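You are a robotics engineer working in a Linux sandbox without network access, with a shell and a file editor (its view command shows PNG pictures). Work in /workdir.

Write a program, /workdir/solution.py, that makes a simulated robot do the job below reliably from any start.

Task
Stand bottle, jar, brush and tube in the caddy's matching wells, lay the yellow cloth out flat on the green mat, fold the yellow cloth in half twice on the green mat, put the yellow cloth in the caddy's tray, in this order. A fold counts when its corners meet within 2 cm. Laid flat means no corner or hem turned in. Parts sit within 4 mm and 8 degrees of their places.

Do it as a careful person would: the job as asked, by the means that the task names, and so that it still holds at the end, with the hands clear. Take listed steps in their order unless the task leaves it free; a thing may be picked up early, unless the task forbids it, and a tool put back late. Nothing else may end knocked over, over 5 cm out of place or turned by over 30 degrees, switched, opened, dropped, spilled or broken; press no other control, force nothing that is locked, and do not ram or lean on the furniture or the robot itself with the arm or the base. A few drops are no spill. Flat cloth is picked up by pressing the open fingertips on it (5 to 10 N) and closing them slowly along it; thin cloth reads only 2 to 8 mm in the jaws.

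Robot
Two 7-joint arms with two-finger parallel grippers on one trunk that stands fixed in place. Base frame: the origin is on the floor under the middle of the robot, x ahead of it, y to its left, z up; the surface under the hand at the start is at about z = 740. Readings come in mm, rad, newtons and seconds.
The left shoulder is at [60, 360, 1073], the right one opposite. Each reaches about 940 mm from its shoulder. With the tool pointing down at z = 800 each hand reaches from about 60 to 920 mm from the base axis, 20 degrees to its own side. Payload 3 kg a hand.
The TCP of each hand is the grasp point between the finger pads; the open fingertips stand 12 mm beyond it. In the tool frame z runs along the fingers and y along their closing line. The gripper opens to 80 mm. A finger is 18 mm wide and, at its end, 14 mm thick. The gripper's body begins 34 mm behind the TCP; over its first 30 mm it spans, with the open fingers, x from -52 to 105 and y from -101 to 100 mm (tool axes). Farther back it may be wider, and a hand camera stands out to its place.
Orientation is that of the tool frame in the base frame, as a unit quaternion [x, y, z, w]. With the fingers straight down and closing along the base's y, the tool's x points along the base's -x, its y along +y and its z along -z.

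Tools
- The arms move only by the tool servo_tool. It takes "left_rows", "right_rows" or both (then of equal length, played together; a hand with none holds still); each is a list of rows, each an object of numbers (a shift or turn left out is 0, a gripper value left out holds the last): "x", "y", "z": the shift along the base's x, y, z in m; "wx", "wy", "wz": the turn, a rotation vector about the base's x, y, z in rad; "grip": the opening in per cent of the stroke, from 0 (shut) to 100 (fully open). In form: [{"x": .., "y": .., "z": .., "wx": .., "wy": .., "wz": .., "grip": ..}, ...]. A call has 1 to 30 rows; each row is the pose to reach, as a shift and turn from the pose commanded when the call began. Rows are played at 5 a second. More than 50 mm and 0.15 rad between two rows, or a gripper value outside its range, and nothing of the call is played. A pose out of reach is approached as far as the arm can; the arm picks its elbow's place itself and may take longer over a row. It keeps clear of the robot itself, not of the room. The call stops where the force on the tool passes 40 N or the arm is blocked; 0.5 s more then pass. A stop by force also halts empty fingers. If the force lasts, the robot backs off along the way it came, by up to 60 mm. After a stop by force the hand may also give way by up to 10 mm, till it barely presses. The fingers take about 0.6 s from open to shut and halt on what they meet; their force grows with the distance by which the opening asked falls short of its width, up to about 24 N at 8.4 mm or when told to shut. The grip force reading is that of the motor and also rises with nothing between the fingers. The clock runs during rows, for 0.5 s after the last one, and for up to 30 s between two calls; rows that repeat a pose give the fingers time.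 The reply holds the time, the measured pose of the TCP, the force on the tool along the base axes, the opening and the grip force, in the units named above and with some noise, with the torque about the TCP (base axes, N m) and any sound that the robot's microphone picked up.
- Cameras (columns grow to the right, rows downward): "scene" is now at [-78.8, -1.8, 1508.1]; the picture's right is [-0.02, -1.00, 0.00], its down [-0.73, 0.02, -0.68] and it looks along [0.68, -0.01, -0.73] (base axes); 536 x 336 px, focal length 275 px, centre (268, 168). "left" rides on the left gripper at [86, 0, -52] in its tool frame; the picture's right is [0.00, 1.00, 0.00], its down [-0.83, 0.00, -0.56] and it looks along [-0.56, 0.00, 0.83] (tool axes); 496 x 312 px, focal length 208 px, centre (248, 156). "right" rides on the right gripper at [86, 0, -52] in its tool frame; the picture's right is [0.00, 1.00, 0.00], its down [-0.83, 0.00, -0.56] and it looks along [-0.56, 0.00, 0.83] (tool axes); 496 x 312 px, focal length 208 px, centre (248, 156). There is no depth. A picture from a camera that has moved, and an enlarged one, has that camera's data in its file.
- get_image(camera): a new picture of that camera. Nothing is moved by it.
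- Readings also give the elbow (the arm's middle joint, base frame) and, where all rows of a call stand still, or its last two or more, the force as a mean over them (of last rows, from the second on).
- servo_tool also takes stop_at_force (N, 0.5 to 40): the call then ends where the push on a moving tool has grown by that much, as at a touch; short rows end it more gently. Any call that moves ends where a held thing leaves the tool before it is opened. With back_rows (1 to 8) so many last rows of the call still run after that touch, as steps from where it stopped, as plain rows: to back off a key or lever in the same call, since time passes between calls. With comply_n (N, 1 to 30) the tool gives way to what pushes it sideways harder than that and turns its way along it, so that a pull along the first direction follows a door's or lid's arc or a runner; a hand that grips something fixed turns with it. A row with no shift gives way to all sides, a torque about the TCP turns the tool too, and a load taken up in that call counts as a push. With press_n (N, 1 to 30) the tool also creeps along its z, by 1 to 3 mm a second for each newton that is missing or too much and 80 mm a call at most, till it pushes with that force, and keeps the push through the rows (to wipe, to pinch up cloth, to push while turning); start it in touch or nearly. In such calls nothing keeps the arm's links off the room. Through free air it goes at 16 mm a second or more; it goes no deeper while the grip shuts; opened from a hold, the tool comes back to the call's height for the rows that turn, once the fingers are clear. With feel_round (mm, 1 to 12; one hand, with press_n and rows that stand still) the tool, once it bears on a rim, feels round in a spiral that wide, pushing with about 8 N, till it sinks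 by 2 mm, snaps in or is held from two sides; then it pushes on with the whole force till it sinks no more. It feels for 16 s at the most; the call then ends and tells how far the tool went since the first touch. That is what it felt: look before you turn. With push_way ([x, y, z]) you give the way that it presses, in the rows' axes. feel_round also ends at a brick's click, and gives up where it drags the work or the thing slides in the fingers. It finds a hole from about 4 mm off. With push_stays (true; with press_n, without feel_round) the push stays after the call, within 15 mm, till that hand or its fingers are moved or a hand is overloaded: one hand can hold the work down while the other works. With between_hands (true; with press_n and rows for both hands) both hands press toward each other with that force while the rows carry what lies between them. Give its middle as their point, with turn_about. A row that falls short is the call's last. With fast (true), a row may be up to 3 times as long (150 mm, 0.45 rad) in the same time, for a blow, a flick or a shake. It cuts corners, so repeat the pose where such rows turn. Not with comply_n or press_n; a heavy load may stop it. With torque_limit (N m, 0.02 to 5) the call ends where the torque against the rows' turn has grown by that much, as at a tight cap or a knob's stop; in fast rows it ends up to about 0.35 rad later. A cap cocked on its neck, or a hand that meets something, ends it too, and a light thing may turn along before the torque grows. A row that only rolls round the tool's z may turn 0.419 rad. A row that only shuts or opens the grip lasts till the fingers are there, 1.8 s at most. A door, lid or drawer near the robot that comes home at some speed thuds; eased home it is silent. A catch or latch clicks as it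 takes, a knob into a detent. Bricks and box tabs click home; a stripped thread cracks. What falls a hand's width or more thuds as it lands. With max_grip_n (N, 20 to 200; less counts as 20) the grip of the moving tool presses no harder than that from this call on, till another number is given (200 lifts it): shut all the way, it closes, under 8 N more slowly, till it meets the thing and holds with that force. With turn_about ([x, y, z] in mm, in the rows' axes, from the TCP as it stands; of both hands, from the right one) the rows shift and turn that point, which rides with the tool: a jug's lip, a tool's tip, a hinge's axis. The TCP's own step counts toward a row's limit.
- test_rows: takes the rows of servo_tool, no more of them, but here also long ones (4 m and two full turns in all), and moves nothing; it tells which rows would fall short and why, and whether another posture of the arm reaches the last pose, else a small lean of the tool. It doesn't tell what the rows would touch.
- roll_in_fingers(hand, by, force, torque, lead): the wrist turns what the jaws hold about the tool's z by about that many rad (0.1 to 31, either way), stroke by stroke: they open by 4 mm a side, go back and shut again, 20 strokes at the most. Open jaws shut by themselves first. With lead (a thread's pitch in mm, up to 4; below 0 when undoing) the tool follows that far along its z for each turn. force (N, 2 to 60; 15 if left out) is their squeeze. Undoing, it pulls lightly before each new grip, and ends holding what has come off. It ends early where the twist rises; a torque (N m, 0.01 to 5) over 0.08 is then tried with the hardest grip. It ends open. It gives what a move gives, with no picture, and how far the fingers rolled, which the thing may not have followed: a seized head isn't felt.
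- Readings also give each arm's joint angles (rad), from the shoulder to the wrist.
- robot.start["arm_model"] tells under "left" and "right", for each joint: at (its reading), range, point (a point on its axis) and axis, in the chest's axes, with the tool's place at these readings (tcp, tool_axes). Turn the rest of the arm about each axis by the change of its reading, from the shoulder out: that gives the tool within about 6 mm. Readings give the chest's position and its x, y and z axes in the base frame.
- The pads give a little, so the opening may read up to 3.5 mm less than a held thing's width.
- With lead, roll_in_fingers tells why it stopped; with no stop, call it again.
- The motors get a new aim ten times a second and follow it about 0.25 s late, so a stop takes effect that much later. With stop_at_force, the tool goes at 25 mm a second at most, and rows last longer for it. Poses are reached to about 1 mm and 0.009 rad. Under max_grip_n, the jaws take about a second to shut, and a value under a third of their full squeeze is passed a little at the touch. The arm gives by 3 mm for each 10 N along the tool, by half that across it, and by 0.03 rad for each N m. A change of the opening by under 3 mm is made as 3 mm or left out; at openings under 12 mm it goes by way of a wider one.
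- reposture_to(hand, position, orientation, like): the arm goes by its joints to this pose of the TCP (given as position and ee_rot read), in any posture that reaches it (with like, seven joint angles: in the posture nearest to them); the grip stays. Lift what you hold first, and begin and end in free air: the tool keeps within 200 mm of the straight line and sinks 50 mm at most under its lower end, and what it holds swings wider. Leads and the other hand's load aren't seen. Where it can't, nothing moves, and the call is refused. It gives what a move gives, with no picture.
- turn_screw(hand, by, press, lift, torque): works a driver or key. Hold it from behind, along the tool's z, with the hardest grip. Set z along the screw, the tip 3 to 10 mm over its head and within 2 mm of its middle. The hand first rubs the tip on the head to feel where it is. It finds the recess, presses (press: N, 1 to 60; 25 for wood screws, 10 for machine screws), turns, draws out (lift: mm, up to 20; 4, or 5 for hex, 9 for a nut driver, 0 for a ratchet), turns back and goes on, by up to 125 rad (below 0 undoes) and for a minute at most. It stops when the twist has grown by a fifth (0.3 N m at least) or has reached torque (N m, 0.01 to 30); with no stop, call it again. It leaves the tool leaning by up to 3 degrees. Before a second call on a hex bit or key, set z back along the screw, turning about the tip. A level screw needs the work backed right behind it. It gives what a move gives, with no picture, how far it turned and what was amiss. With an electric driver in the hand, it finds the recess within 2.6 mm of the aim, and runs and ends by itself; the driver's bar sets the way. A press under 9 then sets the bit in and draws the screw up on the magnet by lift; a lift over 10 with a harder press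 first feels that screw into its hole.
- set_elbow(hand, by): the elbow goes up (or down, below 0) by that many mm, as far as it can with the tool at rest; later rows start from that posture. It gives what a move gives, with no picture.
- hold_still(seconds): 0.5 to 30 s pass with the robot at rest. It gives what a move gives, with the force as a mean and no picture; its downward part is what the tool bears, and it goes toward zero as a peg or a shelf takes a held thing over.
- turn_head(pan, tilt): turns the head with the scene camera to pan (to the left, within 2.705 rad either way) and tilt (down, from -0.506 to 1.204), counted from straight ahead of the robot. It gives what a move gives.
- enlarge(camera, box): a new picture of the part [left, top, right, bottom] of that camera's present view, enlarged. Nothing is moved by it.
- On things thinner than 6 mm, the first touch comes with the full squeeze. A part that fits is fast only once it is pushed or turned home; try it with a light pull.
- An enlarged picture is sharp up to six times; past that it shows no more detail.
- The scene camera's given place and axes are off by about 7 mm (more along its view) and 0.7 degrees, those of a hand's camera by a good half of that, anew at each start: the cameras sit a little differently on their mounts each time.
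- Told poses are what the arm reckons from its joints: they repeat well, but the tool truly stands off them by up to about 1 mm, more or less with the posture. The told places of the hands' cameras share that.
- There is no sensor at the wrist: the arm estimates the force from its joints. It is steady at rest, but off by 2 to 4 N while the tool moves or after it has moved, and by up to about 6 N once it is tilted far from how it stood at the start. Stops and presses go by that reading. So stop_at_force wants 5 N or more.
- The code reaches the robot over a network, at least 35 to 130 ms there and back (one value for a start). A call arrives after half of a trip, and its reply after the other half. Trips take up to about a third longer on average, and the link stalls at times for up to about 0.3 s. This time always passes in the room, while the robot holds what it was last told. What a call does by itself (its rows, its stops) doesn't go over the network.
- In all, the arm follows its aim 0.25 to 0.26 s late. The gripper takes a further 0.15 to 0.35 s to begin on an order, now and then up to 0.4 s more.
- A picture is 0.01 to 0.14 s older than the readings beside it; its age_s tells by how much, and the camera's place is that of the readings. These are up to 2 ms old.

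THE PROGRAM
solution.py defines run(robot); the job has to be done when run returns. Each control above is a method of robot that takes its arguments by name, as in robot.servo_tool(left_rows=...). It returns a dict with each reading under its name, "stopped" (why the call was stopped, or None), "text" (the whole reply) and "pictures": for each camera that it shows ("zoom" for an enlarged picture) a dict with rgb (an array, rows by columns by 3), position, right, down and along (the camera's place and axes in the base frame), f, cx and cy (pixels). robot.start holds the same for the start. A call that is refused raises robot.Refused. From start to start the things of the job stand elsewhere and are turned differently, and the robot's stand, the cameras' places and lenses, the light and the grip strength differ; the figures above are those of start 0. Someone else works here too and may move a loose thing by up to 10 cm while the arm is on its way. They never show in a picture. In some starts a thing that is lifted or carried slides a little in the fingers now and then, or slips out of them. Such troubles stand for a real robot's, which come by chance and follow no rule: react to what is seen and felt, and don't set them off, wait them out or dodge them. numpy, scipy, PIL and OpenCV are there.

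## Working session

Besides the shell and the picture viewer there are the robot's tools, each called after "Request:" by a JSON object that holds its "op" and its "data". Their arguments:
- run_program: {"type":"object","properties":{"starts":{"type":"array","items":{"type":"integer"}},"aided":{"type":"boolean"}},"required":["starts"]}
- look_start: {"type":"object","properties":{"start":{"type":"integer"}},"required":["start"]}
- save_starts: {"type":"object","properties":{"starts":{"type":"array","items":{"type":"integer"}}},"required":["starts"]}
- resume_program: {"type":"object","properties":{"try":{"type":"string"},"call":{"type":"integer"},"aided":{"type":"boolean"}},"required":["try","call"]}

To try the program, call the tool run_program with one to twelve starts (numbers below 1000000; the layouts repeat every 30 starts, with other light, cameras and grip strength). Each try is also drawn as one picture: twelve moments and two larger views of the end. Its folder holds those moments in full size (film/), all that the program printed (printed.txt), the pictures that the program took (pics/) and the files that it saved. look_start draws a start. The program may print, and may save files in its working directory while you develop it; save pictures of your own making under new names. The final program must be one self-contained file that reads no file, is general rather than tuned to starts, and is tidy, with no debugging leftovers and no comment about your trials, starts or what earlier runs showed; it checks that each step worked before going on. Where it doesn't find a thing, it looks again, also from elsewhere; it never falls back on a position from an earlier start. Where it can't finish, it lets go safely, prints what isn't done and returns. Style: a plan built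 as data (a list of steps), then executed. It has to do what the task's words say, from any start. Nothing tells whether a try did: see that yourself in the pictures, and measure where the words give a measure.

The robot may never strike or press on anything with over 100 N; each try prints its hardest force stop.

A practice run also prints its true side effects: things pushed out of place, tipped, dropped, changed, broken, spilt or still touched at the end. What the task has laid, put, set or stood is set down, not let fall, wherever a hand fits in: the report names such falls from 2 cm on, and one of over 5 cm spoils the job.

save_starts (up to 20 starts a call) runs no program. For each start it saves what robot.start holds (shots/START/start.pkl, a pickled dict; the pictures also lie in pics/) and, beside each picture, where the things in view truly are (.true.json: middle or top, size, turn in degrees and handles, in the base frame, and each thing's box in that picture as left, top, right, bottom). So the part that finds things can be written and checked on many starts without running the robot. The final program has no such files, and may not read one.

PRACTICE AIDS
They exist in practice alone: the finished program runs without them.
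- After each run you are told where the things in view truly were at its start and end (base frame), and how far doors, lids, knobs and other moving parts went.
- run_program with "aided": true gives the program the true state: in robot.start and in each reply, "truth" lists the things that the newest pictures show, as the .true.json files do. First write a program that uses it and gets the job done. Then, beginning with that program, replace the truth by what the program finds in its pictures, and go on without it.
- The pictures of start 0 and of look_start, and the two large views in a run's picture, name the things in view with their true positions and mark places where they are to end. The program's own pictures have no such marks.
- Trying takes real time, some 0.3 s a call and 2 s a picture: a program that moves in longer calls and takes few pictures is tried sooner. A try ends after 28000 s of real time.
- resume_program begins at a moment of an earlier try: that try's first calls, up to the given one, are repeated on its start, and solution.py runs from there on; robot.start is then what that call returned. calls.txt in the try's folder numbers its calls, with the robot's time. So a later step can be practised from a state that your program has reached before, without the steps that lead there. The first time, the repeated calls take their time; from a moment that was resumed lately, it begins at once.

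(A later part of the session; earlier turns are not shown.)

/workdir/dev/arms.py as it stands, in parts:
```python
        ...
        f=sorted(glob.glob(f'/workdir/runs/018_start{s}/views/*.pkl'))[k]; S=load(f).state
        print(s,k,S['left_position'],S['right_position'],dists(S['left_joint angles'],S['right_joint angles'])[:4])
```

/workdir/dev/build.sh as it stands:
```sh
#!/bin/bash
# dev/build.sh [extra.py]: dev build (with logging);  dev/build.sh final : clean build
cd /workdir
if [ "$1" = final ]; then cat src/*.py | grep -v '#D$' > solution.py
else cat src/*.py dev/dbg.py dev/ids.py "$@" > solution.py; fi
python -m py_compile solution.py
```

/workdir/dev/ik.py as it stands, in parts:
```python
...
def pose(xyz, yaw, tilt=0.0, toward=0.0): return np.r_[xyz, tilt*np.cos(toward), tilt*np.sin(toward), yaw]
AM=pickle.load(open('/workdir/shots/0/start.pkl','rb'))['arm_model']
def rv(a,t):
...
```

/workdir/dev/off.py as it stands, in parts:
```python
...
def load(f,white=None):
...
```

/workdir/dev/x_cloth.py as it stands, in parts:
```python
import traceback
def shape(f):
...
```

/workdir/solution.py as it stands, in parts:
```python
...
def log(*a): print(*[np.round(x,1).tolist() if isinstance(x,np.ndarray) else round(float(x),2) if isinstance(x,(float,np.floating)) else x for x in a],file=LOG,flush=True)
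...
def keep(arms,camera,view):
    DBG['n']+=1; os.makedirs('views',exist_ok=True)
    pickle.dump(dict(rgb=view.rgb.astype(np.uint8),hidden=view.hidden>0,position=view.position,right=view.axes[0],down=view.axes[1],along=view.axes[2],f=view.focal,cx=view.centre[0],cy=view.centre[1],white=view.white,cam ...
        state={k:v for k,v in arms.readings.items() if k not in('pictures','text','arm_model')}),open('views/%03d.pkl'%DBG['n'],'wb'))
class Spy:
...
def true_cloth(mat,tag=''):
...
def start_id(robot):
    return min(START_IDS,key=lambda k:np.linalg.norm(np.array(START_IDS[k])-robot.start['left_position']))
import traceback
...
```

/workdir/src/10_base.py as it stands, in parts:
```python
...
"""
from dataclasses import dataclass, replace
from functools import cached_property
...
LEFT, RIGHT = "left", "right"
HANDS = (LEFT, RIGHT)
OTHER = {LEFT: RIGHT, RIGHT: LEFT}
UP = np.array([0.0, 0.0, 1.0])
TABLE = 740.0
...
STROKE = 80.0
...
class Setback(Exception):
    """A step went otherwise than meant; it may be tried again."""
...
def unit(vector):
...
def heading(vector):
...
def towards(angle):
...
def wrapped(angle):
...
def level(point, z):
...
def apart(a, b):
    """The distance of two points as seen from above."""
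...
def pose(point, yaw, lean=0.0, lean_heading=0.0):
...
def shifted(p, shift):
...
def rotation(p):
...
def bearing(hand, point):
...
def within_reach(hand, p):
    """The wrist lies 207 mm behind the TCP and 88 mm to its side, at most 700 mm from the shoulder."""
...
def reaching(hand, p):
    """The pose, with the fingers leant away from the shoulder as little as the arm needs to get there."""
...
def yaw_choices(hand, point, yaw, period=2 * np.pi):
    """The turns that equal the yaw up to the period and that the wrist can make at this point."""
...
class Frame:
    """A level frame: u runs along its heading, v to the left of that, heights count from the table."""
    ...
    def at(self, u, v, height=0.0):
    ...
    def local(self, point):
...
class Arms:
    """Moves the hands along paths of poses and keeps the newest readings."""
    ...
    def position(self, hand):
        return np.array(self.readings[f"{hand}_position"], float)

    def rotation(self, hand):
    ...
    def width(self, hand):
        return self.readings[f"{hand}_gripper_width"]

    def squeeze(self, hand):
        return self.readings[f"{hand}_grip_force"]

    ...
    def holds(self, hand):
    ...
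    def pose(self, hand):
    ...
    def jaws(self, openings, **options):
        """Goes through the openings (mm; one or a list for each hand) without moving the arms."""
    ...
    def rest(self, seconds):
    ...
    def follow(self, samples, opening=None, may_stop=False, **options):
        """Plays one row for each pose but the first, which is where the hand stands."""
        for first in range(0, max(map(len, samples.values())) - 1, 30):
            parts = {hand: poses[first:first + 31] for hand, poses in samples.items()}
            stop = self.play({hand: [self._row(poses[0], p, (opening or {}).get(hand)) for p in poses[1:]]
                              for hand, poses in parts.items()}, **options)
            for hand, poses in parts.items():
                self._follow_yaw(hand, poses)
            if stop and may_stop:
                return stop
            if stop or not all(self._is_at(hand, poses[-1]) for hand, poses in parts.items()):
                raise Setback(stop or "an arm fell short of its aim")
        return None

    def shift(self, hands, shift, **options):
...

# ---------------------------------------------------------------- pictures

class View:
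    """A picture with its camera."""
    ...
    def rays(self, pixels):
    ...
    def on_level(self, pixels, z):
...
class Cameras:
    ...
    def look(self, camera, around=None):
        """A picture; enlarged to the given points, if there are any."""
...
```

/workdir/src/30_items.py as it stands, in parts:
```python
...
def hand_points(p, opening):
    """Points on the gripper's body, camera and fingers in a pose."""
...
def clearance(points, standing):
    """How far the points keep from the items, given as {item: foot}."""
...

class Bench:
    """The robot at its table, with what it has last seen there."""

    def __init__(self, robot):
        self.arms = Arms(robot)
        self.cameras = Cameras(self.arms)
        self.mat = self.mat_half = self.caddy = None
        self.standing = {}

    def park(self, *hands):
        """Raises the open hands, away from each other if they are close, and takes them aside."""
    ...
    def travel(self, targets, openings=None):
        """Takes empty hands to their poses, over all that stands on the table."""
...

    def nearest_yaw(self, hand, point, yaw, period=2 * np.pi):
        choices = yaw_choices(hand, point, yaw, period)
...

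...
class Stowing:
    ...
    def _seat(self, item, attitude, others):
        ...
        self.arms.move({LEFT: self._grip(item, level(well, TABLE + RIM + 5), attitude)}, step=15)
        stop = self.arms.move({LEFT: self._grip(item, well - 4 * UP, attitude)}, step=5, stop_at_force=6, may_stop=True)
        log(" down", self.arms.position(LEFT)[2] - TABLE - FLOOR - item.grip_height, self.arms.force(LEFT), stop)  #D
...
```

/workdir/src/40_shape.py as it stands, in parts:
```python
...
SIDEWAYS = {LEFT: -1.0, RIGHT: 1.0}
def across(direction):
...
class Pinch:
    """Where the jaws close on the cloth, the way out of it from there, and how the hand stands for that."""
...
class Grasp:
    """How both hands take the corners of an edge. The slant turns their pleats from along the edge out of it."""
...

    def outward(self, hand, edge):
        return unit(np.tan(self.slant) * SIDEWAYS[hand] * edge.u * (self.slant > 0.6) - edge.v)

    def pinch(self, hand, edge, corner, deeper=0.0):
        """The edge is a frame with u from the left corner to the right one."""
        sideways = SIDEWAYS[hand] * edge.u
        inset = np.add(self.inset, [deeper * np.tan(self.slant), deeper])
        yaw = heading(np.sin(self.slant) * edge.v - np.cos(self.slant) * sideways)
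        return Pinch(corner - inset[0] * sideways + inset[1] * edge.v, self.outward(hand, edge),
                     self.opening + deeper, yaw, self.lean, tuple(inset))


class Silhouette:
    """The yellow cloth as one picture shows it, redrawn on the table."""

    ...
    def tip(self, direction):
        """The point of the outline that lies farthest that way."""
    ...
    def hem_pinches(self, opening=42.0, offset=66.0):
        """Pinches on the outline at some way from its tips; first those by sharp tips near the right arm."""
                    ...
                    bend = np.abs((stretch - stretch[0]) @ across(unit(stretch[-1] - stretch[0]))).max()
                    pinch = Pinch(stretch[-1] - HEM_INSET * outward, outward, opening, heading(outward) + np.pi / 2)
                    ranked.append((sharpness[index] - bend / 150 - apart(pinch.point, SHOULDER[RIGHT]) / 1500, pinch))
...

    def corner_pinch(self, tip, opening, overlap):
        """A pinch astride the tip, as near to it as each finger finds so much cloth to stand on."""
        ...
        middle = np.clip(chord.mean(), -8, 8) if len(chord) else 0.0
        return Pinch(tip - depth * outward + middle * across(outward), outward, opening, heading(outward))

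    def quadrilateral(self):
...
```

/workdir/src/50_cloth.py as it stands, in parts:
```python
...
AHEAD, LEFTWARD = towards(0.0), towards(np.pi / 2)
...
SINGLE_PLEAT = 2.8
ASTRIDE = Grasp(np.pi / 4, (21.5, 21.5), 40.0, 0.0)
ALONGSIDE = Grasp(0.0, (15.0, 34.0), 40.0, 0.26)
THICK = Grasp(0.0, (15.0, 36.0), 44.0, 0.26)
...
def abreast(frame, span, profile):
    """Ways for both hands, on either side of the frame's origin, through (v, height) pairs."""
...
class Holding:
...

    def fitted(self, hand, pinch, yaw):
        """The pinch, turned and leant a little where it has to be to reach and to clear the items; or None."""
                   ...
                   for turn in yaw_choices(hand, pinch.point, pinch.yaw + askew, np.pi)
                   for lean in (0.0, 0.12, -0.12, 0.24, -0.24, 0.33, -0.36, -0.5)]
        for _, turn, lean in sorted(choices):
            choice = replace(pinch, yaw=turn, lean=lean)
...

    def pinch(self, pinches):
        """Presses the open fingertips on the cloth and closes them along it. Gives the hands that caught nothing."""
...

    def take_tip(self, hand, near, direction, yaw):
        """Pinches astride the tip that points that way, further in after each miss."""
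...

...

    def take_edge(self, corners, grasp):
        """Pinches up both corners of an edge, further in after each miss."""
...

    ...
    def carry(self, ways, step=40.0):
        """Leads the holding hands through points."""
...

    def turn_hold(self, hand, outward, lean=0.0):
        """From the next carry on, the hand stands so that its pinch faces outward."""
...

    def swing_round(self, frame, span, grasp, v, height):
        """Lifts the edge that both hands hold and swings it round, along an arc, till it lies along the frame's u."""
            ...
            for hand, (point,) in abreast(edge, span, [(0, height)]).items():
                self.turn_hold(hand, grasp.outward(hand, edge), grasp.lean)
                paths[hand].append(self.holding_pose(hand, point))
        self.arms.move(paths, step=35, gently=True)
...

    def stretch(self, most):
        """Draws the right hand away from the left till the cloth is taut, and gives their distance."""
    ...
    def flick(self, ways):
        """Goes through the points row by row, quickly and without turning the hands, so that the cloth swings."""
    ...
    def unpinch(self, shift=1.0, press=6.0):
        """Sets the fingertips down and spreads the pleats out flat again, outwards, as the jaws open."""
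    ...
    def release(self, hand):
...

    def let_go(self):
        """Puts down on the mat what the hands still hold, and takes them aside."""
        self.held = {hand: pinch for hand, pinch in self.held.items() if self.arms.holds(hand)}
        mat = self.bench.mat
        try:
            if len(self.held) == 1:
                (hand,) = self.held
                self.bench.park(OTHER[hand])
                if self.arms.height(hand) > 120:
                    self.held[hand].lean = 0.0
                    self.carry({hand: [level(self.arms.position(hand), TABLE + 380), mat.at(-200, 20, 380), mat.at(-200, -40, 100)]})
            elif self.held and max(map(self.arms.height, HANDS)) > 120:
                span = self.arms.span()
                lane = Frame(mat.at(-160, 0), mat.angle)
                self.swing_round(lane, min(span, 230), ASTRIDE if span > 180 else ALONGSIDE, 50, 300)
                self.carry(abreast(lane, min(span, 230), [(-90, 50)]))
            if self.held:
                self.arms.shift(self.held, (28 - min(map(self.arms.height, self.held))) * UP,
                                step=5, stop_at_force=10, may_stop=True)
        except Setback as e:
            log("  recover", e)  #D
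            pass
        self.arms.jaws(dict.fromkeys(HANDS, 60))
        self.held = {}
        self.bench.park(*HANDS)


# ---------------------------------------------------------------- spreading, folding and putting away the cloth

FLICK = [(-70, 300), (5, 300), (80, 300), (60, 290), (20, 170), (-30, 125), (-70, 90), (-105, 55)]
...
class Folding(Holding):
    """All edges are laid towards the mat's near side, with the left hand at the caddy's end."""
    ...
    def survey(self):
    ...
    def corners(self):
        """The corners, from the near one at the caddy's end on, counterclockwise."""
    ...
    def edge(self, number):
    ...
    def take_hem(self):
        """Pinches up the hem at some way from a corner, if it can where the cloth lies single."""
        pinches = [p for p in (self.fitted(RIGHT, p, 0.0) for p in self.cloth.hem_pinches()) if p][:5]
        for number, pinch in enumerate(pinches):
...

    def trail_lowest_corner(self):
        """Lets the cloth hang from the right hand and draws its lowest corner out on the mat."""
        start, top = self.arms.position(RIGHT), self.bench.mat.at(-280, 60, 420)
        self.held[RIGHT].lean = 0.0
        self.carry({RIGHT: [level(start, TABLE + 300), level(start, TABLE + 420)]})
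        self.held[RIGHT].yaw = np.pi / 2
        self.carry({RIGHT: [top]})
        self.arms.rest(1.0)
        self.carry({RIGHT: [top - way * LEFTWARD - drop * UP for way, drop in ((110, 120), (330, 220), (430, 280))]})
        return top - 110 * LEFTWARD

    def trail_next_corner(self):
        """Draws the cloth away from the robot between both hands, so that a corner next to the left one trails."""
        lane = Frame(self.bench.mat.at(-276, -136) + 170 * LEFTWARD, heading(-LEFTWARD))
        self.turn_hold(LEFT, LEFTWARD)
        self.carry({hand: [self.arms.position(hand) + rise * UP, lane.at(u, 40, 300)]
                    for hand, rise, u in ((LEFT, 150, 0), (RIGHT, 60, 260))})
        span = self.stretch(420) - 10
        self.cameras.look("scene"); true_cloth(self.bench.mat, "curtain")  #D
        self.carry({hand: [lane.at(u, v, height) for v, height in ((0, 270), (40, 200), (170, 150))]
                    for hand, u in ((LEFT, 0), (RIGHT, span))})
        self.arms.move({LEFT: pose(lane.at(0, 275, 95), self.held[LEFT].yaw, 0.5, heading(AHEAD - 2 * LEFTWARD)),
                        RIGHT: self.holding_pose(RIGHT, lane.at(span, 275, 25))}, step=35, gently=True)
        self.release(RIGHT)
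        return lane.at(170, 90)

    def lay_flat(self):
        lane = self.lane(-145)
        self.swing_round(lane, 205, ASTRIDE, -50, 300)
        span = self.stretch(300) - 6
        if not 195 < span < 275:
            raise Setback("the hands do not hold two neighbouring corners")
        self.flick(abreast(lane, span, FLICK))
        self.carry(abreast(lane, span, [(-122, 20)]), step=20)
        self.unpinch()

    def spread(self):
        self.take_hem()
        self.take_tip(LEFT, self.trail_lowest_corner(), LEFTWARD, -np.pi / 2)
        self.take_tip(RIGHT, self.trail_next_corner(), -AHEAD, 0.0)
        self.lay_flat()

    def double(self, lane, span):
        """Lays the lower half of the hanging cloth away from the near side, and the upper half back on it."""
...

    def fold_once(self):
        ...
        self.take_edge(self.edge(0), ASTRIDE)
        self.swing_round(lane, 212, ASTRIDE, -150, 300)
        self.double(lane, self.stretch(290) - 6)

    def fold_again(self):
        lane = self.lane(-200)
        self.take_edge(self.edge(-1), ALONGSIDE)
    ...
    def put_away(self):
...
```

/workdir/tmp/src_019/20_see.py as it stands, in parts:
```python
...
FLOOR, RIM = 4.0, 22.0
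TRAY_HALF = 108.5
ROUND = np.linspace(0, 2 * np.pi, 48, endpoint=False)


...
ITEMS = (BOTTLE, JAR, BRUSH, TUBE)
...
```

```bash
cd /workdir && python - <<'EOF'
p='src/10_base.py'; s=open(p).read()
s=s.replace("parts = {hand: poses[first:first + 31] for hand","parts = {hand: np.array(poses[first:first + 31]) for hand")
open(p,'w').write(s)

p='src/40_shape.py'; s=open(p).read()
a=s.index('    def outward(self, hand, edge)'); b=s.index('class Silhouette')
s=s[:a]+'''    def pinch(self, hand, edge, corner, deeper=0.0):
        """The edge is a frame with u from the left corner to the right one. The hand's camera stands outside."""
        sideways = SIDEWAYS[hand] * edge.u
        inset = np.add(self.inset, [deeper * np.tan(self.slant), deeper])
        outward = np.sin(self.slant) * sideways - np.cos(self.slant) * edge.v
        yaw = heading(np.sin(self.slant) * edge.v - np.cos(self.slant) * sideways)
        return Pinch(corner - inset[0] * sideways + inset[1] * edge.v, outward, self.opening + deeper, yaw, self.lean, tuple(inset))


'''+s[b:]
s=s.replace("outward, opening, heading(outward) + np.pi / 2)","outward, opening, heading(outward) % np.pi - np.pi / 2)")
s=s.replace("outward, opening, heading(outward))\n","outward, opening, heading(-outward))\n")
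open(p,'w').write(s)

p='src/30_items.py'; s=open(p).read()
s=s.replace('''class Bench:
''','''def arm_balls(hand, p):
    """Balls, as middles and radii, that fill the gripper, the wrist and the forearm's end in a pose."""
    wrist = p[:3] - np.outer([110, 160, 210, 260], rotation(p).apply(UP))
    forearm = wrist[2] - np.outer([88, 170], towards(bearing(hand, p))) + np.outer([0, 40], UP)
    gripper = np.vstack(hand_points(p, STROKE))
    return np.vstack([wrist, forearm, gripper]), np.r_[[58] * 4, [85] * 2, [4] * len(gripper)]


def gap_between(poses):
    (lefts, left_radii), (rights, right_radii) = (arm_balls(hand, poses[hand]) for hand in HANDS)
    return (np.linalg.norm(lefts[:, None] - rights, axis=2) - left_radii[:, None] - right_radii).min()


class Bench:
''')
s=s.replace('''    def nearest_yaw(self''','''    def room(self, p, opening):
        """How far a hand in this pose keeps from the caddy and the items."""
        points = np.vstack(hand_points(p, opening))
        outside = (np.abs(self.caddy.local(points) - CADDY_MIDDLE) - CADDY_HALF).max(1)
        return min(clearance(points, self.standing), np.maximum(outside, points[:, 2] - TABLE - RIM).min())

    def nearest_yaw(self''')
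open(p,'w').write(s)
p='src/20_see.py'; s=open(p).read()
s=s.replace("TRAY_HALF = 108.5\n","TRAY_HALF = 108.5\nCADDY_MIDDLE, CADDY_HALF = (0.0, 35.0), (110.0, 145.0)\n")
open(p,'w').write(s)

p='src/50_cloth.py'; s=open(p).read()
s=s.replace("ASTRIDE = Grasp(np.pi / 4, (21.5, 21.5), 40.0, 0.0)\n","ASTRIDE = Grasp(np.pi / 4, (21.5, 21.5), 40.0, 0.12)\nCURTAIN = replace(ASTRIDE, slant=0.58)\n")
a=s.index('    def fitted(self'); b=s.index('    def pinch(self, pinches)')
s=s[:a]+'''    def fitted(self, hand, pinch, beside=None):
        """The pinch, turned and leant as little as it takes to reach it and to keep clear of all; or None."""
        changes = [(askew, lean) for askew in (0.0, 0.25, -0.25, 0.5, -0.5)
                   for lean in (0.0, 0.12, -0.12, 0.24, -0.24, 0.33, -0.36, -0.5)]
        for askew, lean in sorted(changes, key=lambda change: 1.5 * abs(change[0]) + abs(change[1] - pinch.lean)):
            for yaw in yaw_choices(hand, pinch.point, pinch.yaw + askew):
                choice = replace(pinch, yaw=yaw, lean=lean)
                if within_reach(hand, choice.pose(10)) and self.bench.room(choice.pose(14), pinch.opening) > 8 and (
                        beside is None or min(gap_between({hand: choice.pose(h), OTHER[hand]: beside}) for h in (14, 70)) > 20):
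                    return choice
        return None

'''+s[b:]
a=s.index('    def take_tip(self'); b=s.index('    def take_edge(self')
s=s[:a]+'''    def take_tip(self, hand, near, direction):
        """Pinches astride the tip that points that way, further in after each miss."""
        pinch = Pinch(near, direction, STROKE, heading(-direction))
        for attempt in range(3):
            for height, half in ((150, 200), (70, 90))[min(attempt, 1):]:
                self.bench.travel({hand: reaching(hand, pinch.pose(height))})
                cloth = self.look(hand, pinch.point, half)
                pinch = cloth.corner_pinch(cloth.tip(direction), 40 + 6 * attempt, 10 + 3 * attempt)
                log(" tip", self.bench.mat.local(pinch.point), round(np.degrees(heading(pinch.outward))), round(apart(pinch.point, self.arms.position(OTHER[hand]))))  #D
                pinch = self.fitted(hand, pinch, beside=self.arms.pose(OTHER[hand]))
                if pinch is None:
                    raise Setback("a tip of the cloth lies out of reach")
            if not self.pinch({hand: pinch}):
                return
        raise Setback("a tip of the cloth could not be pinched up")

    def corner_pinches(self, corners, edge, grasp, deeper=0.0):
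        pinches = {hand: self.fitted(hand, grasp.pinch(hand, edge, corner, deeper)) for hand, corner in corners.items()}
        if None in pinches.values():
            raise Setback("a corner of the cloth lies out of reach")
        return pinches

'''+s[b:]
s=s.replace("(0.0, 0.12, -0.12, 0.24, -0.24, 0.33, -0.36, -0.5)]\n        for askew, lean","(pinch.lean, 0.0, 0.12, -0.12, 0.24, -0.24, 0.33, -0.36, -0.5)]\n        for askew, lean")
a=s.index('    def turn_hold(self'); b=s.index('    def swing_round(self')
s=s[:a]+s[b:]
s=s.replace('''                self.turn_hold(hand, grasp.outward(hand, edge), grasp.lean)
''','''                held, aim = self.held[hand], grasp.pinch(hand, edge, point)
                held.yaw, held.lean, held.outward = held.yaw + wrapped(aim.yaw - held.yaw), aim.lean, aim.outward
''')
a=s.index('    def let_go(self'); b=s.index('# ---------------------------------------------------------------- spreading')
s=s[:a]+'''    def let_go(self):
        """Puts down on the mat what the hands still hold, and takes them aside."""
        self.held = {hand: pinch for hand, pinch in self.held.items() if self.arms.holds(hand)}
        self.bench.park(*(hand for hand in HANDS if hand not in self.held))
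        if self.held:
            with suppress(Setback):
                if max(map(self.arms.height, self.held)) > 120:
                    self._bring_over_mat()
            with suppress(Setback):
                self.arms.shift(self.held, (min(map(self.arms.height, self.held)) - 30) * -UP, step=5, stop_at_force=10)
            self.arms.jaws(dict.fromkeys(self.held, 60))
            self.held = {}
            self.bench.park(*HANDS)

    def _bring_over_mat(self):
        lane = Frame(self.bench.mat.at(-150, 0), self.bench.mat.angle)
        if len(self.held) == 1:
            (hand,) = self.held
            self.carry({hand: [level(self.arms.position(hand), TABLE + 380), lane.at(0, 40, 380), lane.at(0, -60, 100)]})
        else:
            span = min(self.arms.span(), 230)
            self.swing_round(lane, span, CURTAIN if span > 195 else ALONGSIDE, 80, 300)
            self.carry(abreast(lane, span, [(-100, 60)]))


'''+s[b:]
s=s.replace("(self.fitted(RIGHT, p, 0.0) for p in self.cloth.hem_pinches())","(self.fitted(RIGHT, p) for p in self.cloth.hem_pinches())")
a=s.index('    def trail_lowest_corner'); b=s.index('    def double(self')
s=s[:a]+'''    def trail_lowest_corner(self):
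        """Lets the cloth hang from the right hand and draws its lowest corner out on the mat."""
        start, top = self.arms.position(RIGHT), self.bench.mat.at(-270, 70, 420)
        self.held[RIGHT].lean = 0.0
        self.carry({RIGHT: [level(start, TABLE + 300), level(start, TABLE + 420)]})
        self.held[RIGHT].yaw = np.pi / 2
        self.carry({RIGHT: [top]})
        self.arms.rest(1.0)
        self.cameras.look("scene"); true_cloth(self.bench.mat, "hang")  #D
        self.carry({RIGHT: [top - way * LEFTWARD - drop * UP for way, drop in ((0, 60), (50, 110), (170, 205), (335, 290))]})
        return top - 100 * LEFTWARD

    def trail_next_corner(self):
        """Draws the cloth away from the robot between both hands, so that a corner next to the left one trails."""
        lane = Frame(self.bench.mat.at(-276, -136) + 170 * LEFTWARD, heading(-LEFTWARD))
        self.held[LEFT].yaw, self.held[LEFT].lean = -np.pi / 2, 0.0
        self.carry({hand: [self.arms.position(hand) + rise * UP, lane.at(u, 40, 300)]
                    for hand, rise, u in ((LEFT, 150, 0), (RIGHT, 60, 250))})
        span = self.stretch(420) - 10
        self.cameras.look("scene"); true_cloth(self.bench.mat, "curtain")  #D
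        self.carry({hand: [lane.at(u, v, height) for v, height in ((0, 260), (30, 200), (160, 140))]
                    for hand, u in ((LEFT, 0), (RIGHT, span))})
        self.held[LEFT].lean = 0.45
        self.carry({LEFT: [lane.at(0, 262, 48)], RIGHT: [lane.at(span, 262, 25)]})
        self.release(RIGHT)
        return lane.at(170, 90)

    def lay_flat(self):
        lane = self.lane(-145)
        self.swing_round(lane, 205, CURTAIN, -50, 300)
        span = self.stretch(300) - 6
        if not 195 < span < 275:
            raise Setback("the hands do not hold two neighbouring corners")
        self.flick(abreast(lane, span, FLICK))
        self.carry(abreast(lane, span, [(-122, 20)]), step=20)
        self.unpinch()

    def spread(self):
        self.take_hem()
        self.take_tip(LEFT, self.trail_lowest_corner(), LEFTWARD)
        self.take_tip(RIGHT, self.trail_next_corner(), -AHEAD)
        self.lay_flat()

'''+s[b:]
s=s.replace("self.swing_round(lane, 212, ASTRIDE, -150, 300)","self.swing_round(lane, 220, ASTRIDE, -150, 300)")
open(p,'w').write(s)
p='src/10_base.py'; s=open(p).read()
s=s.replace("from dataclasses import","from contextlib import suppress\nfrom dataclasses import")
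open(p,'w').write(s)
EOF
cat > dev/mock.py <<'EOF'
# smoke test of the motion code with a kinematic stand-in: python dev/mock.py [dx dy]
import sys,os,pickle; os.makedirs('/workdir/tmp/mock',exist_ok=True); os.chdir('/workdir/tmp/mock')
exec(open('/workdir/solution.py').read())
def keep(*a): pass
class Fake:
    class Refused(Exception): pass
    def __init__(s):
        s.start=pickle.load(open('/workdir/shots/0/start.pkl','rb')); s.S={k:v for k,v in s.start.items() if k not in('pictures','arm_model')}; s.S.update(stopped=None,text=''); s.poly=None; s.least=1e9; s.taut=240
    def servo_tool(s,left_rows=None,right_rows=None,**o):
        n=0; P={}
        for h,rows in ((LEFT,left_rows),(RIGHT,right_rows)):
            if not rows: continue
            assert 1<=len(rows)<=30 and n in(0,len(rows)); n=len(rows); k=3 if o.get('fast') else 1
            A=np.array([[0]*6]+[[r.get(c,0) for c in('x','y','z','wx','wy','wz')] for r in rows],float)
            assert np.linalg.norm(np.diff(A[:,:3],axis=0),axis=1).max()<=.05*k,'row too long'
            R=Rotation.from_rotvec(A[:,3:]); assert (R[1:]*R[:-1].inv()).magnitude().max()<=.15*k,'row turns too far'
            s.S[h+'_position']=list(np.array(s.S[h+'_position'])+1000*A[-1,:3]); s.S[h+'_ee_rot']=list((R[-1]*Rotation.from_quat(s.S[h+'_ee_rot'])).as_quat())
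            if o.get('press_n'): s.S[h+'_position'][2]=754
            g=[r['grip'] for r in rows if 'grip' in r]
            if g: assert 0<=min(g) and max(g)<=100; s.S[h+'_gripper_width']=max(g[-1]*.8,2.2); s.S[h+'_grip_force']=24*(g[-1]==0)
        if o.get('stop_at_force')==6 and right_rows and abs(right_rows[-1].get('z',0))<1e-6:
            d=np.subtract(s.S['right_position'],s.S['left_position']); s.S['right_position']=list(s.S['left_position']+unit(d)*(s.taut if np.linalg.norm(d)<350 else 330))
        s.S['time']+=n*.2+.5; return dict(s.S)
    def hold_still(s,seconds): s.S['time']+=seconds; return dict(s.S)
    def pic(s,camera):
        if camera=='scene': p=dict(s.start['pictures']['scene'])
        else:
            R=Rotation.from_quat(s.S[camera+'_ee_rot']); p=dict(position=s.S[camera+'_position']+R.apply([86,0,-52]),right=R.apply([0,1,0]),down=R.apply([-.829,0,-.559]),along=R.apply([-.559,0,.829]),f=208,cx=248,cy=156,rgb=np.zeros((312,496,3)))
        v=View(p,0,np.ones(3)); px=np.stack(np.meshgrid(np.arange(v.rgb.shape[1]),np.arange(v.rgb.shape[0])),-1)+.5; X=v.on_level(px,742)[...,:2]
        im=np.full(v.rgb.shape,200,np.uint8); inside=v.rays(px)[...,2]<0
        for a,b in zip(s.poly,np.roll(s.poly,-1,0)): inside&=(b[0]-a[0])*(X[...,1]-a[1])-(b[1]-a[1])*(X[...,0]-a[0])>0
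        im[inside]=(210,170,30); p['rgb']=im; return p
    def get_image(s,camera): return dict(s.S,pictures={camera:s.pic(camera)})
    def enlarge(s,camera,box): return dict(s.S,pictures={'zoom':s.pic(camera)})
d=np.array([*map(float,sys.argv[1:3])] or [0,0])
r=Fake(); b=Bench(r); b.mat=m=Frame(np.array([827,-191.])+d,-np.pi/4); b.mat_half=np.array([310,185.]); b.caddy=Frame(m.at(-435,-54),m.angle); b.standing={i:b.caddy.at(*i.well,FLOOR) for i in ITEMS}
b.cameras.white={c:np.full(3,200.) for c in('scene',LEFT,RIGHT)}
f=Folding(b)
def rect(u0,u1,v0,v1): r.poly=m.at([u0,u1,u1,u0],[v0,v0,v1,v1])
def tri(tip,d): r.poly=np.array([tip,tip-150*d+140*across(d),tip-150*d-140*across(d)])
_f=Arms.follow
def follow(s,samples,*a,**k):
    P={h:samples[h] if h in samples else [s.pose(h)]*len(next(iter(samples.values()))) for h in HANDS}
    g=min(gap_between({LEFT:l,RIGHT:q}) for l,q in zip(P[LEFT],P[RIGHT])); room=min(b.room(p,s.width(h)) for h in samples for p in samples[h])
    far=[h for h in samples for p in samples[h] if not within_reach(h,shifted(p,-6*towards(bearing(h,p)))) or p[5] not in yaw_choices(h,p,p[5])]
    if g<20 or room<6 or far: print('  !',[x.name for x in __import__('traceback').extract_stack()[1:-1]],'gap',round(g),'room',round(room),far[:1])
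    return _f(s,samples,*a,**k)
Arms.follow=follow
def T(n): print(n,round(r.S['time']))
exec(open('/workdir/dev/mock_script.py').read())
EOF
cat > dev/mock_script.py <<'EOF'
b.park(*HANDS); rect(-80,80,-80,50); f.survey(); f.take_hem(); n=f.trail_lowest_corner(); tri(n-20*LEFTWARD,LEFTWARD); f.take_tip(LEFT,n,LEFTWARD); r.taut=330
n=f.trail_next_corner(); tri(n+20*AHEAD+20*LEFTWARD,-AHEAD); f.take_tip(RIGHT,n,-AHEAD); r.taut=240; f.lay_flat(); T('spread')
rect(-290,0,-148,142); f.survey(); f.take_edge(f.edge(-1),ASTRIDE); f.lay_flat(); T('relay')
f.survey(); f.fold_once(); T('fold1'); rect(-285,5,-150,-2); f.survey()
_d=f.double
def dbl(lane,span): rect(-273,-127,-150,0); _d(lane,span)
f.double=dbl; f.fold_again(); T('fold2'); f.survey(); f.put_away(); T('tray'); f.let_go()
rect(-290,0,-148,142); f.survey(); f.take_edge(f.edge(0),ASTRIDE); f.swing_round(f.lane(-145),220,ASTRIDE,0,300); f.let_go(); T('letgo2')
f.survey(); f.take_hem(); f.trail_lowest_corner(); f.let_go(); T('letgo1')
EOF
dev/build.sh dev/x_cloth.py && python dev/mock.py && python dev/mock.py 0 70 && python dev/mock.py -70 70
```

```text
Traceback (most recent call last):
  File "/workdir/dev/mock.py", line 50, in <module>
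    exec(open('/workdir/dev/mock_script.py').read())
    ~~~~^^^^^^^^^^^^^^^^^^^^^^^^^^^^^^^^^^^^^^^^^^^^
  File "<string>", line 2, in <module>
  File "<string>", line 1182, in trail_next_corner
  File "<string>", line 1060, in stretch
  File "<string>", line 204, in shift
  File "<string>", line 187, in move
  File "/workdir/dev/mock.py", line 47, in follow
    return _f(s,samples,*a,**k)
  File "<string>", line 200, in follow
Setback: an arm fell short of its aim
```

```bash
cd /workdir && sed -i "s/s.S\['right_position'\]=list(s.S\['left_position'\]+unit(d)\*(s.taut if np.linalg.norm(d)<350 else 330))/s.S['right_position']=list(s.S['left_position']+unit(d)*s.taut); return dict(s.S,stopped='force')/" dev/mock.py && python dev/mock.py && python dev/mock.py 0 70 && python dev/mock.py -70 70; wc -l solution.py
```

```text
  ! ['<module>', 'lay_flat', 'stretch', 'shift', 'move'] gap 40 room 267 ['right']
spread 74
  ! ['<module>', 'lay_flat', 'stretch', 'shift', 'move'] gap 40 room 267 ['right']
relay 107
fold1 142
  ! ['<module>', 'fold_again', 'dbl', 'double', 'unpinch', 'shift', 'move'] gap 27 room -2 []
fold2 181
  ! ['<module>', 'put_away', 'take_edge', 'pinch', 'move'] gap 19 room 41 []
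  ! ['<module>', 'put_away', 'take_edge', 'pinch', 'move'] gap 19 room 21 []
  ! ['<module>', 'put_away', 'take_edge', 'pinch', 'shift', 'move'] gap 19 room 13 []
  ! ['<module>', 'put_away', 'swing_round', 'move'] gap 19 room 23 []
  ! ['<module>', 'put_away', 'carry', 'move'] gap 24 room -6 []
  ! ['<module>', 'put_away', 'unpinch', 'shift', 'move'] gap 24 room -22 []
tray 211
letgo2 242
letgo1 278
  ! ['<module>', 'lay_flat', 'stretch', 'shift', 'move'] gap 40 room 267 ['right']
spread 74
  ! ['<module>', 'lay_flat', 'stretch', 'shift', 'move'] gap 40 room 267 ['right']
relay 107
fold1 143
  ! ['<module>', 'fold_again', 'dbl', 'double', 'unpinch', 'shift', 'move'] gap 27 room -2 []
fold2 182
  ! ['<module>', 'put_away', 'take_edge', 'pinch', 'move'] gap 19 room 41 []
  ! ['<module>', 'put_away', 'take_edge', 'pinch', 'move'] gap 19 room 21 []
  ! ['<module>', 'put_away', 'take_edge', 'pinch', 'shift', 'move'] gap 19 room 13 []
  ! ['<module>', 'put_away', 'swing_round', 'move'] gap 19 room 23 []
  ! ['<module>', 'put_away', 'carry', 'move'] gap 24 room -6 []
  ! ['<module>', 'put_away', 'unpinch', 'shift', 'move'] gap 24 room -22 []
tray 212
letgo2 242
letgo1 279
spread 73
relay 106
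fold1 141
  ! ['<module>', 'fold_again', 'dbl', 'double', 'unpinch', 'shift', 'move'] gap 27 room -2 []
fold2 180
  ! ['<module>', 'put_away', 'take_edge', 'pinch', 'move'] gap 19 room 41 []
  ! ['<module>', 'put_away', 'take_edge', 'pinch', 'move'] gap 19 room 21 []
  ! ['<module>', 'put_away', 'take_edge', 'pinch', 'shift', 'move'] gap 19 room 13 []
  ! ['<module>', 'put_away', 'swing_round', 'move'] gap 19 room 23 []
  ! ['<module>', 'put_away', 'carry', 'move'] gap 24 room -6 []
  ! ['<module>', 'put_away', 'unpinch', 'shift', 'move'] gap 24 room -22 []
tray 210
letgo2 240
letgo1 277
1328 solution.py
```

```bash
cd /workdir && sed -i 's/lane = self.lane(-200)/lane = self.lane(-180)/' src/50_cloth.py && dev/build.sh dev/x_cloth.py
```

```text
(no output)
```

Request:
{"op": "run_program", "data": {"starts": [0,1,3,8,9,10,11,12,14,17], "aided": true}}

```text
start 0: the program ran to its end; ended at 352 s after 222 calls; force stops 0; side effects: none; picture: runs/021_start0/film.png
truly, at the start (base frame, mm): alcohol bottle middle [477.0, 152.0, 788.0], turned -45.0 degrees; flux jar middle [481.0, 7.0, 765.0], turned -45.0 degrees; dusting brush middle [407.0, 74.0, 783.0], turned -45.0 degrees; swab tube middle [548.0, 81.0, 778.0], turned -45.0 degrees; yellow cloth middle [819.0, -204.0, 758.0], its own corners [[892.0, -138.0, 741.0], [866.0, -225.0, 741.0], [788.0, -258.0, 744.0], [729.0, -131.0, 741.0]], 21% lying open; caddy's tray top [481.0, 78.0, 744.0], turned -45.0 degrees; cleaning caddy middle [506.0, 103.0, 751.0], turned -45.0 degrees
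truly, at the end (base frame, mm): alcohol bottle middle [477.0, 152.0, 788.0], turned -45.0 degrees; flux jar middle [481.0, 7.0, 765.0], turned -45.0 degrees; dusting brush middle [407.0, 74.0, 783.0], turned -45.0 degrees; swab tube middle [548.0, 81.0, 778.0], turned -45.0 degrees; yellow cloth middle [716.0, -98.0, 742.0], its own corners [[724.0, -304.0, 741.0], [868.0, -92.0, 741.0], [711.0, 110.0, 741.0], [516.0, -111.0, 742.0]], 95% lying open; green mat top [827.0, -191.0, 740.0], turned -45.0 degrees; caddy's tray top [481.0, 78.0, 744.0], turned -45.0 degrees; cleaning caddy middle [506.0, 103.0, 751.0], turned -45.0 degrees

start 1: the program crashed; ended at 293 s after 178 calls; force stops 0; side effects: bench cloth is still touched; picture: runs/021_start1/film.png
truly, at the start (base frame, mm): alcohol bottle middle [477.0, 223.0, 788.0], turned -45.0 degrees; flux jar middle [481.0, 78.0, 765.0], turned -45.0 degrees; dusting brush middle [407.0, 145.0, 783.0], turned -45.0 degrees; swab tube middle [548.0, 152.0, 778.0], turned -45.0 degrees; yellow cloth middle [819.0, -133.0, 758.0], its own corners [[892.0, -68.0, 741.0], [866.0, -154.0, 741.0], [788.0, -187.0, 744.0], [729.0, -60.0, 741.0]], 21% lying open; green mat top [827.0, -120.0, 740.0], turned -45.0 degrees; caddy's tray top [481.0, 148.0, 744.0], turned -45.0 degrees; cleaning caddy middle [506.0, 173.0, 751.0], turned -45.0 degrees
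truly, at the end (base frame, mm): alcohol bottle middle [477.0, 223.0, 788.0], turned -45.0 degrees; flux jar middle [481.0, 78.0, 765.0], turned -45.0 degrees; dusting brush middle [407.0, 145.0, 783.0], turned -45.0 degrees; swab tube middle [548.0, 152.0, 778.0], turned -45.0 degrees; yellow cloth middle [709.0, -31.0, 743.0], its own corners [[704.0, 172.0, 741.0], [508.0, -46.0, 745.0], [712.0, -226.0, 766.0], [895.0, -31.0, 761.0]], 91% lying open; green mat top [827.0, -120.0, 740.0], turned -45.0 degrees; caddy's tray top [481.0, 148.0, 744.0], turned -45.0 degrees; cleaning caddy middle [506.0, 173.0, 751.0], turned -45.0 degrees
Traceback (most recent call last):
  File "solution.py", line 1313, in run
    log('FLAT',T()); f.fold_once(); c,tc=shape(f); log('FOLD1',T(),meet(tc))
                     ~~~~~~~~~~~^^
  File "solution.py", line 1227, in fold_once
    self.take_edge(self.edge(0), ASTRIDE)
    ~~~~~~~~~~~~~~^^^^^^^^^^^^^^^^^^^^^^^
  File "solution.py", line 1018, in take_edge
    self.bench.travel({hand: p.pose(62) for hand, p in hovering.items()}, dict.fromkeys(corners, 60))
    ~~~~~~~~~~~~~~~~~^^^^^^^^^^^^^^^^^^^^^^^^^^^^^^^^^^^^^^^^^^^^^^^^^^^^^^^^^^^^^^^^^^^^^^^^^^^^^^^^
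  File "solution.py", line 617, in travel
    self.arms.move(paths, opening=openings or {hand: STROKE for hand in targets}, dwell=1)
    ~~~~~~~~~~~~~~^^^^^^^^^^^^^^^^^^^^^^^^^^^^^^^^^^^^^^^^^^^^^^^^^^^^^^^^^^^^^^^^^^^^^^^^
  File "solution.py", line 187, in move
    return self.follow(samples, opening, may_stop, **options)
           ~~~~~~~~~~~^^^^^^^^^^^^^^^^^^^^^^^^^^^^^^^^^^^^^^^
  File "solution.py", line 200, in follow
    raise Setback(stop or "an arm fell short of its aim")
<run_path>.Setback: an arm fell short of its aim

During handling of the above exception, another exception occurred:

Traceback (most recent call last):
  File "solution.py", line 1322, in run
    f.let_go(); c,tc=shape(f)
    ~~~~~~~~^^
  File "solution.py", line 1093, in let_go
    self.bench.park(*(hand for hand in HANDS if hand not in self.held))
    ~~~~~~~~~~~~~~~^^^^^^^^^^^^^^^^^^^^^^^^^^^^^^^^^^^^^^^^^^^^^^^^^^^^
  File "solution.py", line 605, in park
    self.arms.move(paths, opening={hand: STROKE for hand in paths})
    ~~~~~~~~~~~~~~^^^^^^^^^^^^^^^^^^^^^^^^^^^^^^^^^^^^^^^^^^^^^^^^^
  File "solution.py", line 187, in move
    return self.follow(samples, opening, may_stop, **options)
           ~~~~~~~~~~~^^^^^^^^^^^^^^^^^^^^^^^^^^^^^^^^^^^^^^^
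  File "solution.py", line 200, in follow
    raise Setback(stop or "an arm fell short of its aim")
<run_path>.Setback: an arm fell short of its aim

start 3: the program ran to its end; ended at 337 s after 191 calls; force stops 0; side effects: none; picture: runs/021_start3/film.png
truly, at the start (base frame, mm): alcohol bottle middle [442.0, 187.0, 788.0], turned -45.0 degrees; flux jar middle [445.0, 42.0, 765.0], turned -45.0 degrees; dusting brush middle [371.0, 110.0, 783.0], turned -45.0 degrees; swab tube middle [513.0, 117.0, 778.0], turned -45.0 degrees; yellow cloth middle [784.0, -168.0, 758.0], its own corners [[857.0, -103.0, 741.0], [831.0, -190.0, 741.0], [752.0, -223.0, 744.0], [694.0, -95.0, 741.0]], 21% lying open; green mat top [792.0, -156.0, 740.0], turned -45.0 degrees; caddy's tray top [445.0, 113.0, 744.0], turned -45.0 degrees; cleaning caddy middle [470.0, 138.0, 751.0], turned -45.0 degrees
truly, at the end (base frame, mm): alcohol bottle middle [442.0, 187.0, 788.0], turned -45.0 degrees; flux jar middle [445.0, 42.0, 765.0], turned -45.0 degrees; dusting brush middle [371.0, 110.0, 783.0], turned -45.0 degrees; swab tube middle [513.0, 117.0, 778.0], turned -45.0 degrees; yellow cloth middle [662.0, -91.0, 745.0], its own corners [[466.0, -76.0, 741.0], [652.0, -269.0, 747.0], [861.0, -70.0, 743.0], [740.0, -36.0, 748.0]], 67% lying open; green mat top [792.0, -156.0, 740.0], turned -45.0 degrees; caddy's tray top [445.0, 113.0, 744.0], turned -45.0 degrees; cleaning caddy middle [470.0, 138.0, 751.0], turned -45.0 degrees

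start 8: the program ran to its end; ended at 339 s after 227 calls; force stops 0; side effects: none; picture: runs/021_start8/film.png
truly, at the start (base frame, mm): alcohol bottle middle [442.0, 258.0, 788.0], turned -45.0 degrees; flux jar middle [445.0, 113.0, 765.0], turned -45.0 degrees; dusting brush middle [371.0, 180.0, 783.0], turned -45.0 degrees; swab tube middle [513.0, 187.0, 778.0], turned -45.0 degrees; yellow cloth middle [784.0, -98.0, 758.0], its own corners [[857.0, -32.0, 741.0], [831.0, -119.0, 741.0], [752.0, -152.0, 744.0], [694.0, -24.0, 741.0]], 21% lying open; green mat top [792.0, -85.0, 740.0], turned -45.0 degrees; caddy's tray top [445.0, 184.0, 744.0], turned -45.0 degrees; cleaning caddy middle [470.0, 209.0, 751.0], turned -45.0 degrees
truly, at the end (base frame, mm): alcohol bottle middle [442.0, 258.0, 788.0], turned -45.0 degrees; flux jar middle [445.0, 113.0, 765.0], turned -45.0 degrees; dusting brush middle [371.0, 180.0, 783.0], turned -45.0 degrees; swab tube middle [513.0, 187.0, 778.0], turned -45.0 degrees; yellow cloth middle [677.0, -15.0, 743.0], its own corners [[888.0, -1.0, 741.0], [680.0, -203.0, 741.0], [471.0, -5.0, 741.0], [645.0, 163.0, 741.0]], 84% lying open; green mat top [792.0, -85.0, 740.0], turned -45.0 degrees; caddy's tray top [445.0, 184.0, 744.0], turned -45.0 degrees; cleaning caddy middle [470.0, 209.0, 751.0], turned -45.0 degrees

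start 9: the program ran to its end; ended at 362 s after 221 calls; force stops 0; side effects: none; picture: runs/021_start9/film.png
truly, at the start (base frame, mm): alcohol bottle middle [477.0, 152.0, 788.0], turned -45.0 degrees; flux jar middle [481.0, 7.0, 765.0], turned -45.0 degrees; dusting brush middle [407.0, 74.0, 783.0], turned -45.0 degrees; swab tube middle [548.0, 81.0, 778.0], turned -45.0 degrees; yellow cloth middle [819.0, -204.0, 758.0], its own corners [[892.0, -138.0, 741.0], [866.0, -225.0, 741.0], [788.0, -258.0, 744.0], [729.0, -131.0, 741.0]], 21% lying open; green mat top [827.0, -191.0, 740.0], turned -45.0 degrees; caddy's tray top [481.0, 78.0, 744.0], turned -45.0 degrees; cleaning caddy middle [506.0, 103.0, 751.0], turned -45.0 degrees
truly, at the end (base frame, mm): alcohol bottle middle [477.0, 152.0, 788.0], turned -45.0 degrees; flux jar middle [481.0, 7.0, 765.0], turned -45.0 degrees; dusting brush middle [407.0, 74.0, 783.0], turned -45.0 degrees; swab tube middle [548.0, 81.0, 778.0], turned -45.0 degrees; yellow cloth middle [688.0, -146.0, 747.0], its own corners [[740.0, -234.0, 748.0], [860.0, -66.0, 741.0], [692.0, -307.0, 745.0], [562.0, -80.0, 741.0]], 47% lying open; green mat top [827.0, -191.0, 740.0], turned -45.0 degrees; caddy's tray top [481.0, 78.0, 744.0], turned -45.0 degrees; cleaning caddy middle [506.0, 103.0, 751.0], turned -45.0 degrees

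start 10: the program ran to its end; ended at 412 s after 235 calls; force stops 1, the hardest at 40 N; side effects: none; picture: runs/021_start10/film.png
truly, at the start (base frame, mm): alcohol bottle middle [477.0, 152.0, 788.0], turned -45.0 degrees; flux jar middle [481.0, 7.0, 765.0], turned -45.0 degrees; dusting brush middle [407.0, 74.0, 783.0], turned -45.0 degrees; swab tube middle [548.0, 81.0, 778.0], turned -45.0 degrees; yellow cloth middle [819.0, -204.0, 758.0], its own corners [[892.0, -138.0, 741.0], [866.0, -225.0, 741.0], [788.0, -258.0, 744.0], [729.0, -131.0, 741.0]], 21% lying open; green mat top [827.0, -191.0, 740.0], turned -45.0 degrees; caddy's tray top [481.0, 78.0, 744.0], turned -45.0 degrees; cleaning caddy middle [506.0, 103.0, 751.0], turned -45.0 degrees
truly, at the end (base frame, mm): alcohol bottle middle [477.0, 152.0, 788.0], turned -45.0 degrees; flux jar middle [481.0, 7.0, 765.0], turned -45.0 degrees; dusting brush middle [407.0, 74.0, 783.0], turned -45.0 degrees; swab tube middle [548.0, 81.0, 778.0], turned -45.0 degrees; yellow cloth middle [693.0, -68.0, 750.0], its own corners [[747.0, -148.0, 747.0], [818.0, -61.0, 745.0], [747.0, -38.0, 741.0], [594.0, -96.0, 741.0]], 30% lying open; green mat top [827.0, -191.0, 740.0], turned -45.0 degrees; caddy's tray top [481.0, 78.0, 744.0], turned -45.0 degrees; cleaning caddy middle [506.0, 103.0, 751.0], turned -45.0 degrees

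start 11: the program ran to its end; ended at 389 s after 218 calls; force stops 0; side effects: none; picture: runs/021_start11/film.png
truly, at the start (base frame, mm): alcohol bottle middle [477.0, 152.0, 788.0], turned -45.0 degrees; flux jar middle [481.0, 7.0, 765.0], turned -45.0 degrees; dusting brush middle [407.0, 74.0, 783.0], turned -45.0 degrees; swab tube middle [548.0, 81.0, 778.0], turned -45.0 degrees; yellow cloth middle [819.0, -204.0, 758.0], its own corners [[892.0, -138.0, 741.0], [866.0, -225.0, 741.0], [788.0, -258.0, 744.0], [729.0, -131.0, 741.0]], 21% lying open; caddy's tray top [481.0, 78.0, 744.0], turned -45.0 degrees; cleaning caddy middle [506.0, 103.0, 751.0], turned -45.0 degrees
truly, at the end (base frame, mm): alcohol bottle middle [477.0, 152.0, 788.0], turned -45.0 degrees; flux jar middle [481.0, 7.0, 765.0], turned -45.0 degrees; dusting brush middle [407.0, 74.0, 783.0], turned -45.0 degrees; swab tube middle [548.0, 81.0, 778.0], turned -45.0 degrees; yellow cloth middle [663.0, -127.0, 754.0], its own corners [[538.0, -168.0, 743.0], [768.0, -250.0, 753.0], [736.0, -39.0, 742.0], [540.0, -59.0, 750.0]], 42% lying open; green mat top [827.0, -191.0, 740.0], turned -45.0 degrees; caddy's tray top [481.0, 78.0, 744.0], turned -45.0 degrees; cleaning caddy middle [506.0, 103.0, 751.0], turned -45.0 degrees

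start 12: the program ran to its end; ended at 359 s after 208 calls; force stops 0; side effects: none; picture: runs/021_start12/film.png
truly, at the start (base frame, mm): alcohol bottle middle [477.0, 152.0, 788.0], turned -45.0 degrees; flux jar middle [481.0, 7.0, 765.0], turned -45.0 degrees; dusting brush middle [407.0, 74.0, 783.0], turned -45.0 degrees; swab tube middle [548.0, 81.0, 778.0], turned -45.0 degrees; yellow cloth middle [819.0, -204.0, 758.0], its own corners [[892.0, -138.0, 741.0], [866.0, -225.0, 741.0], [788.0, -258.0, 744.0], [729.0, -131.0, 741.0]], 21% lying open; green mat top [827.0, -191.0, 740.0], turned -45.0 degrees; caddy's tray top [481.0, 78.0, 744.0], turned -45.0 degrees; cleaning caddy middle [506.0, 103.0, 751.0], turned -45.0 degrees
truly, at the end (base frame, mm): alcohol bottle middle [477.0, 152.0, 788.0], turned -45.0 degrees; flux jar middle [481.0, 7.0, 765.0], turned -45.0 degrees; dusting brush middle [407.0, 74.0, 783.0], turned -45.0 degrees; swab tube middle [548.0, 81.0, 778.0], turned -45.0 degrees; yellow cloth middle [704.0, -100.0, 745.0], its own corners [[709.0, -302.0, 743.0], [896.0, -85.0, 759.0], [670.0, 68.0, 741.0], [513.0, -94.0, 754.0]], 87% lying open; green mat top [827.0, -191.0, 740.0], turned -45.0 degrees; caddy's tray top [481.0, 78.0, 744.0], turned -45.0 degrees; cleaning caddy middle [506.0, 103.0, 751.0], turned -45.0 degrees

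start 14: the program ran to its end; ended at 347 s after 199 calls; force stops 0; side effects: none; picture: runs/021_start14/film.png
truly, at the start (base frame, mm): alcohol bottle middle [477.0, 152.0, 788.0], turned -45.0 degrees; flux jar middle [481.0, 7.0, 765.0], turned -45.0 degrees; dusting brush middle [407.0, 74.0, 783.0], turned -45.0 degrees; swab tube middle [548.0, 81.0, 778.0], turned -45.0 degrees; yellow cloth middle [819.0, -204.0, 758.0], its own corners [[892.0, -138.0, 741.0], [866.0, -225.0, 741.0], [788.0, -258.0, 744.0], [729.0, -131.0, 741.0]], 21% lying open; green mat top [827.0, -191.0, 740.0], turned -45.0 degrees; caddy's tray top [481.0, 78.0, 744.0], turned -45.0 degrees; cleaning caddy middle [506.0, 103.0, 751.0], turned -45.0 degrees
truly, at the end (base frame, mm): alcohol bottle middle [477.0, 152.0, 788.0], turned -45.0 degrees; flux jar middle [481.0, 7.0, 765.0], turned -45.0 degrees; dusting brush middle [407.0, 74.0, 783.0], turned -45.0 degrees; swab tube middle [548.0, 81.0, 778.0], turned -45.0 degrees; yellow cloth middle [716.0, -118.0, 743.0], its own corners [[511.0, -87.0, 746.0], [695.0, -308.0, 749.0], [917.0, -155.0, 743.0], [724.0, 37.0, 741.0]], 91% lying open; green mat top [827.0, -191.0, 740.0], turned -45.0 degrees; caddy's tray top [481.0, 78.0, 744.0], turned -45.0 degrees; cleaning caddy middle [506.0, 103.0, 751.0], turned -45.0 degrees

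start 17: the program ran to its end; ended at 338 s after 196 calls; force stops 0; side effects: none; picture: runs/021_start17/film.png
truly, at the start (base frame, mm): alcohol bottle middle [407.0, 223.0, 788.0], turned -45.0 degrees; flux jar middle [410.0, 78.0, 765.0], turned -45.0 degrees; dusting brush middle [336.0, 145.0, 783.0], turned -45.0 degrees; swab tube middle [477.0, 152.0, 778.0], turned -45.0 degrees; yellow cloth middle [749.0, -133.0, 758.0], its own corners [[822.0, -68.0, 741.0], [795.0, -154.0, 741.0], [717.0, -187.0, 744.0], [659.0, -60.0, 741.0]], 21% lying open; green mat top [757.0, -120.0, 740.0], turned -45.0 degrees; caddy's tray top [410.0, 148.0, 744.0], turned -45.0 degrees; cleaning caddy middle [435.0, 173.0, 751.0], turned -45.0 degrees
truly, at the end (base frame, mm): alcohol bottle middle [407.0, 223.0, 788.0], turned -45.0 degrees; flux jar middle [410.0, 78.0, 765.0], turned -45.0 degrees; dusting brush middle [336.0, 145.0, 783.0], turned -45.0 degrees; swab tube middle [477.0, 152.0, 778.0], turned -45.0 degrees; yellow cloth middle [701.0, 20.0, 748.0], its own corners [[710.0, -50.0, 755.0], [561.0, 65.0, 752.0], [731.0, 204.0, 742.0], [680.0, -7.0, 741.0]], 44% lying open; green mat top [757.0, -120.0, 740.0], turned -45.0 degrees; caddy's tray top [410.0, 148.0, 744.0], turned -45.0 degrees; cleaning caddy middle [435.0, 173.0, 751.0], turned -45.0 degrees
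```

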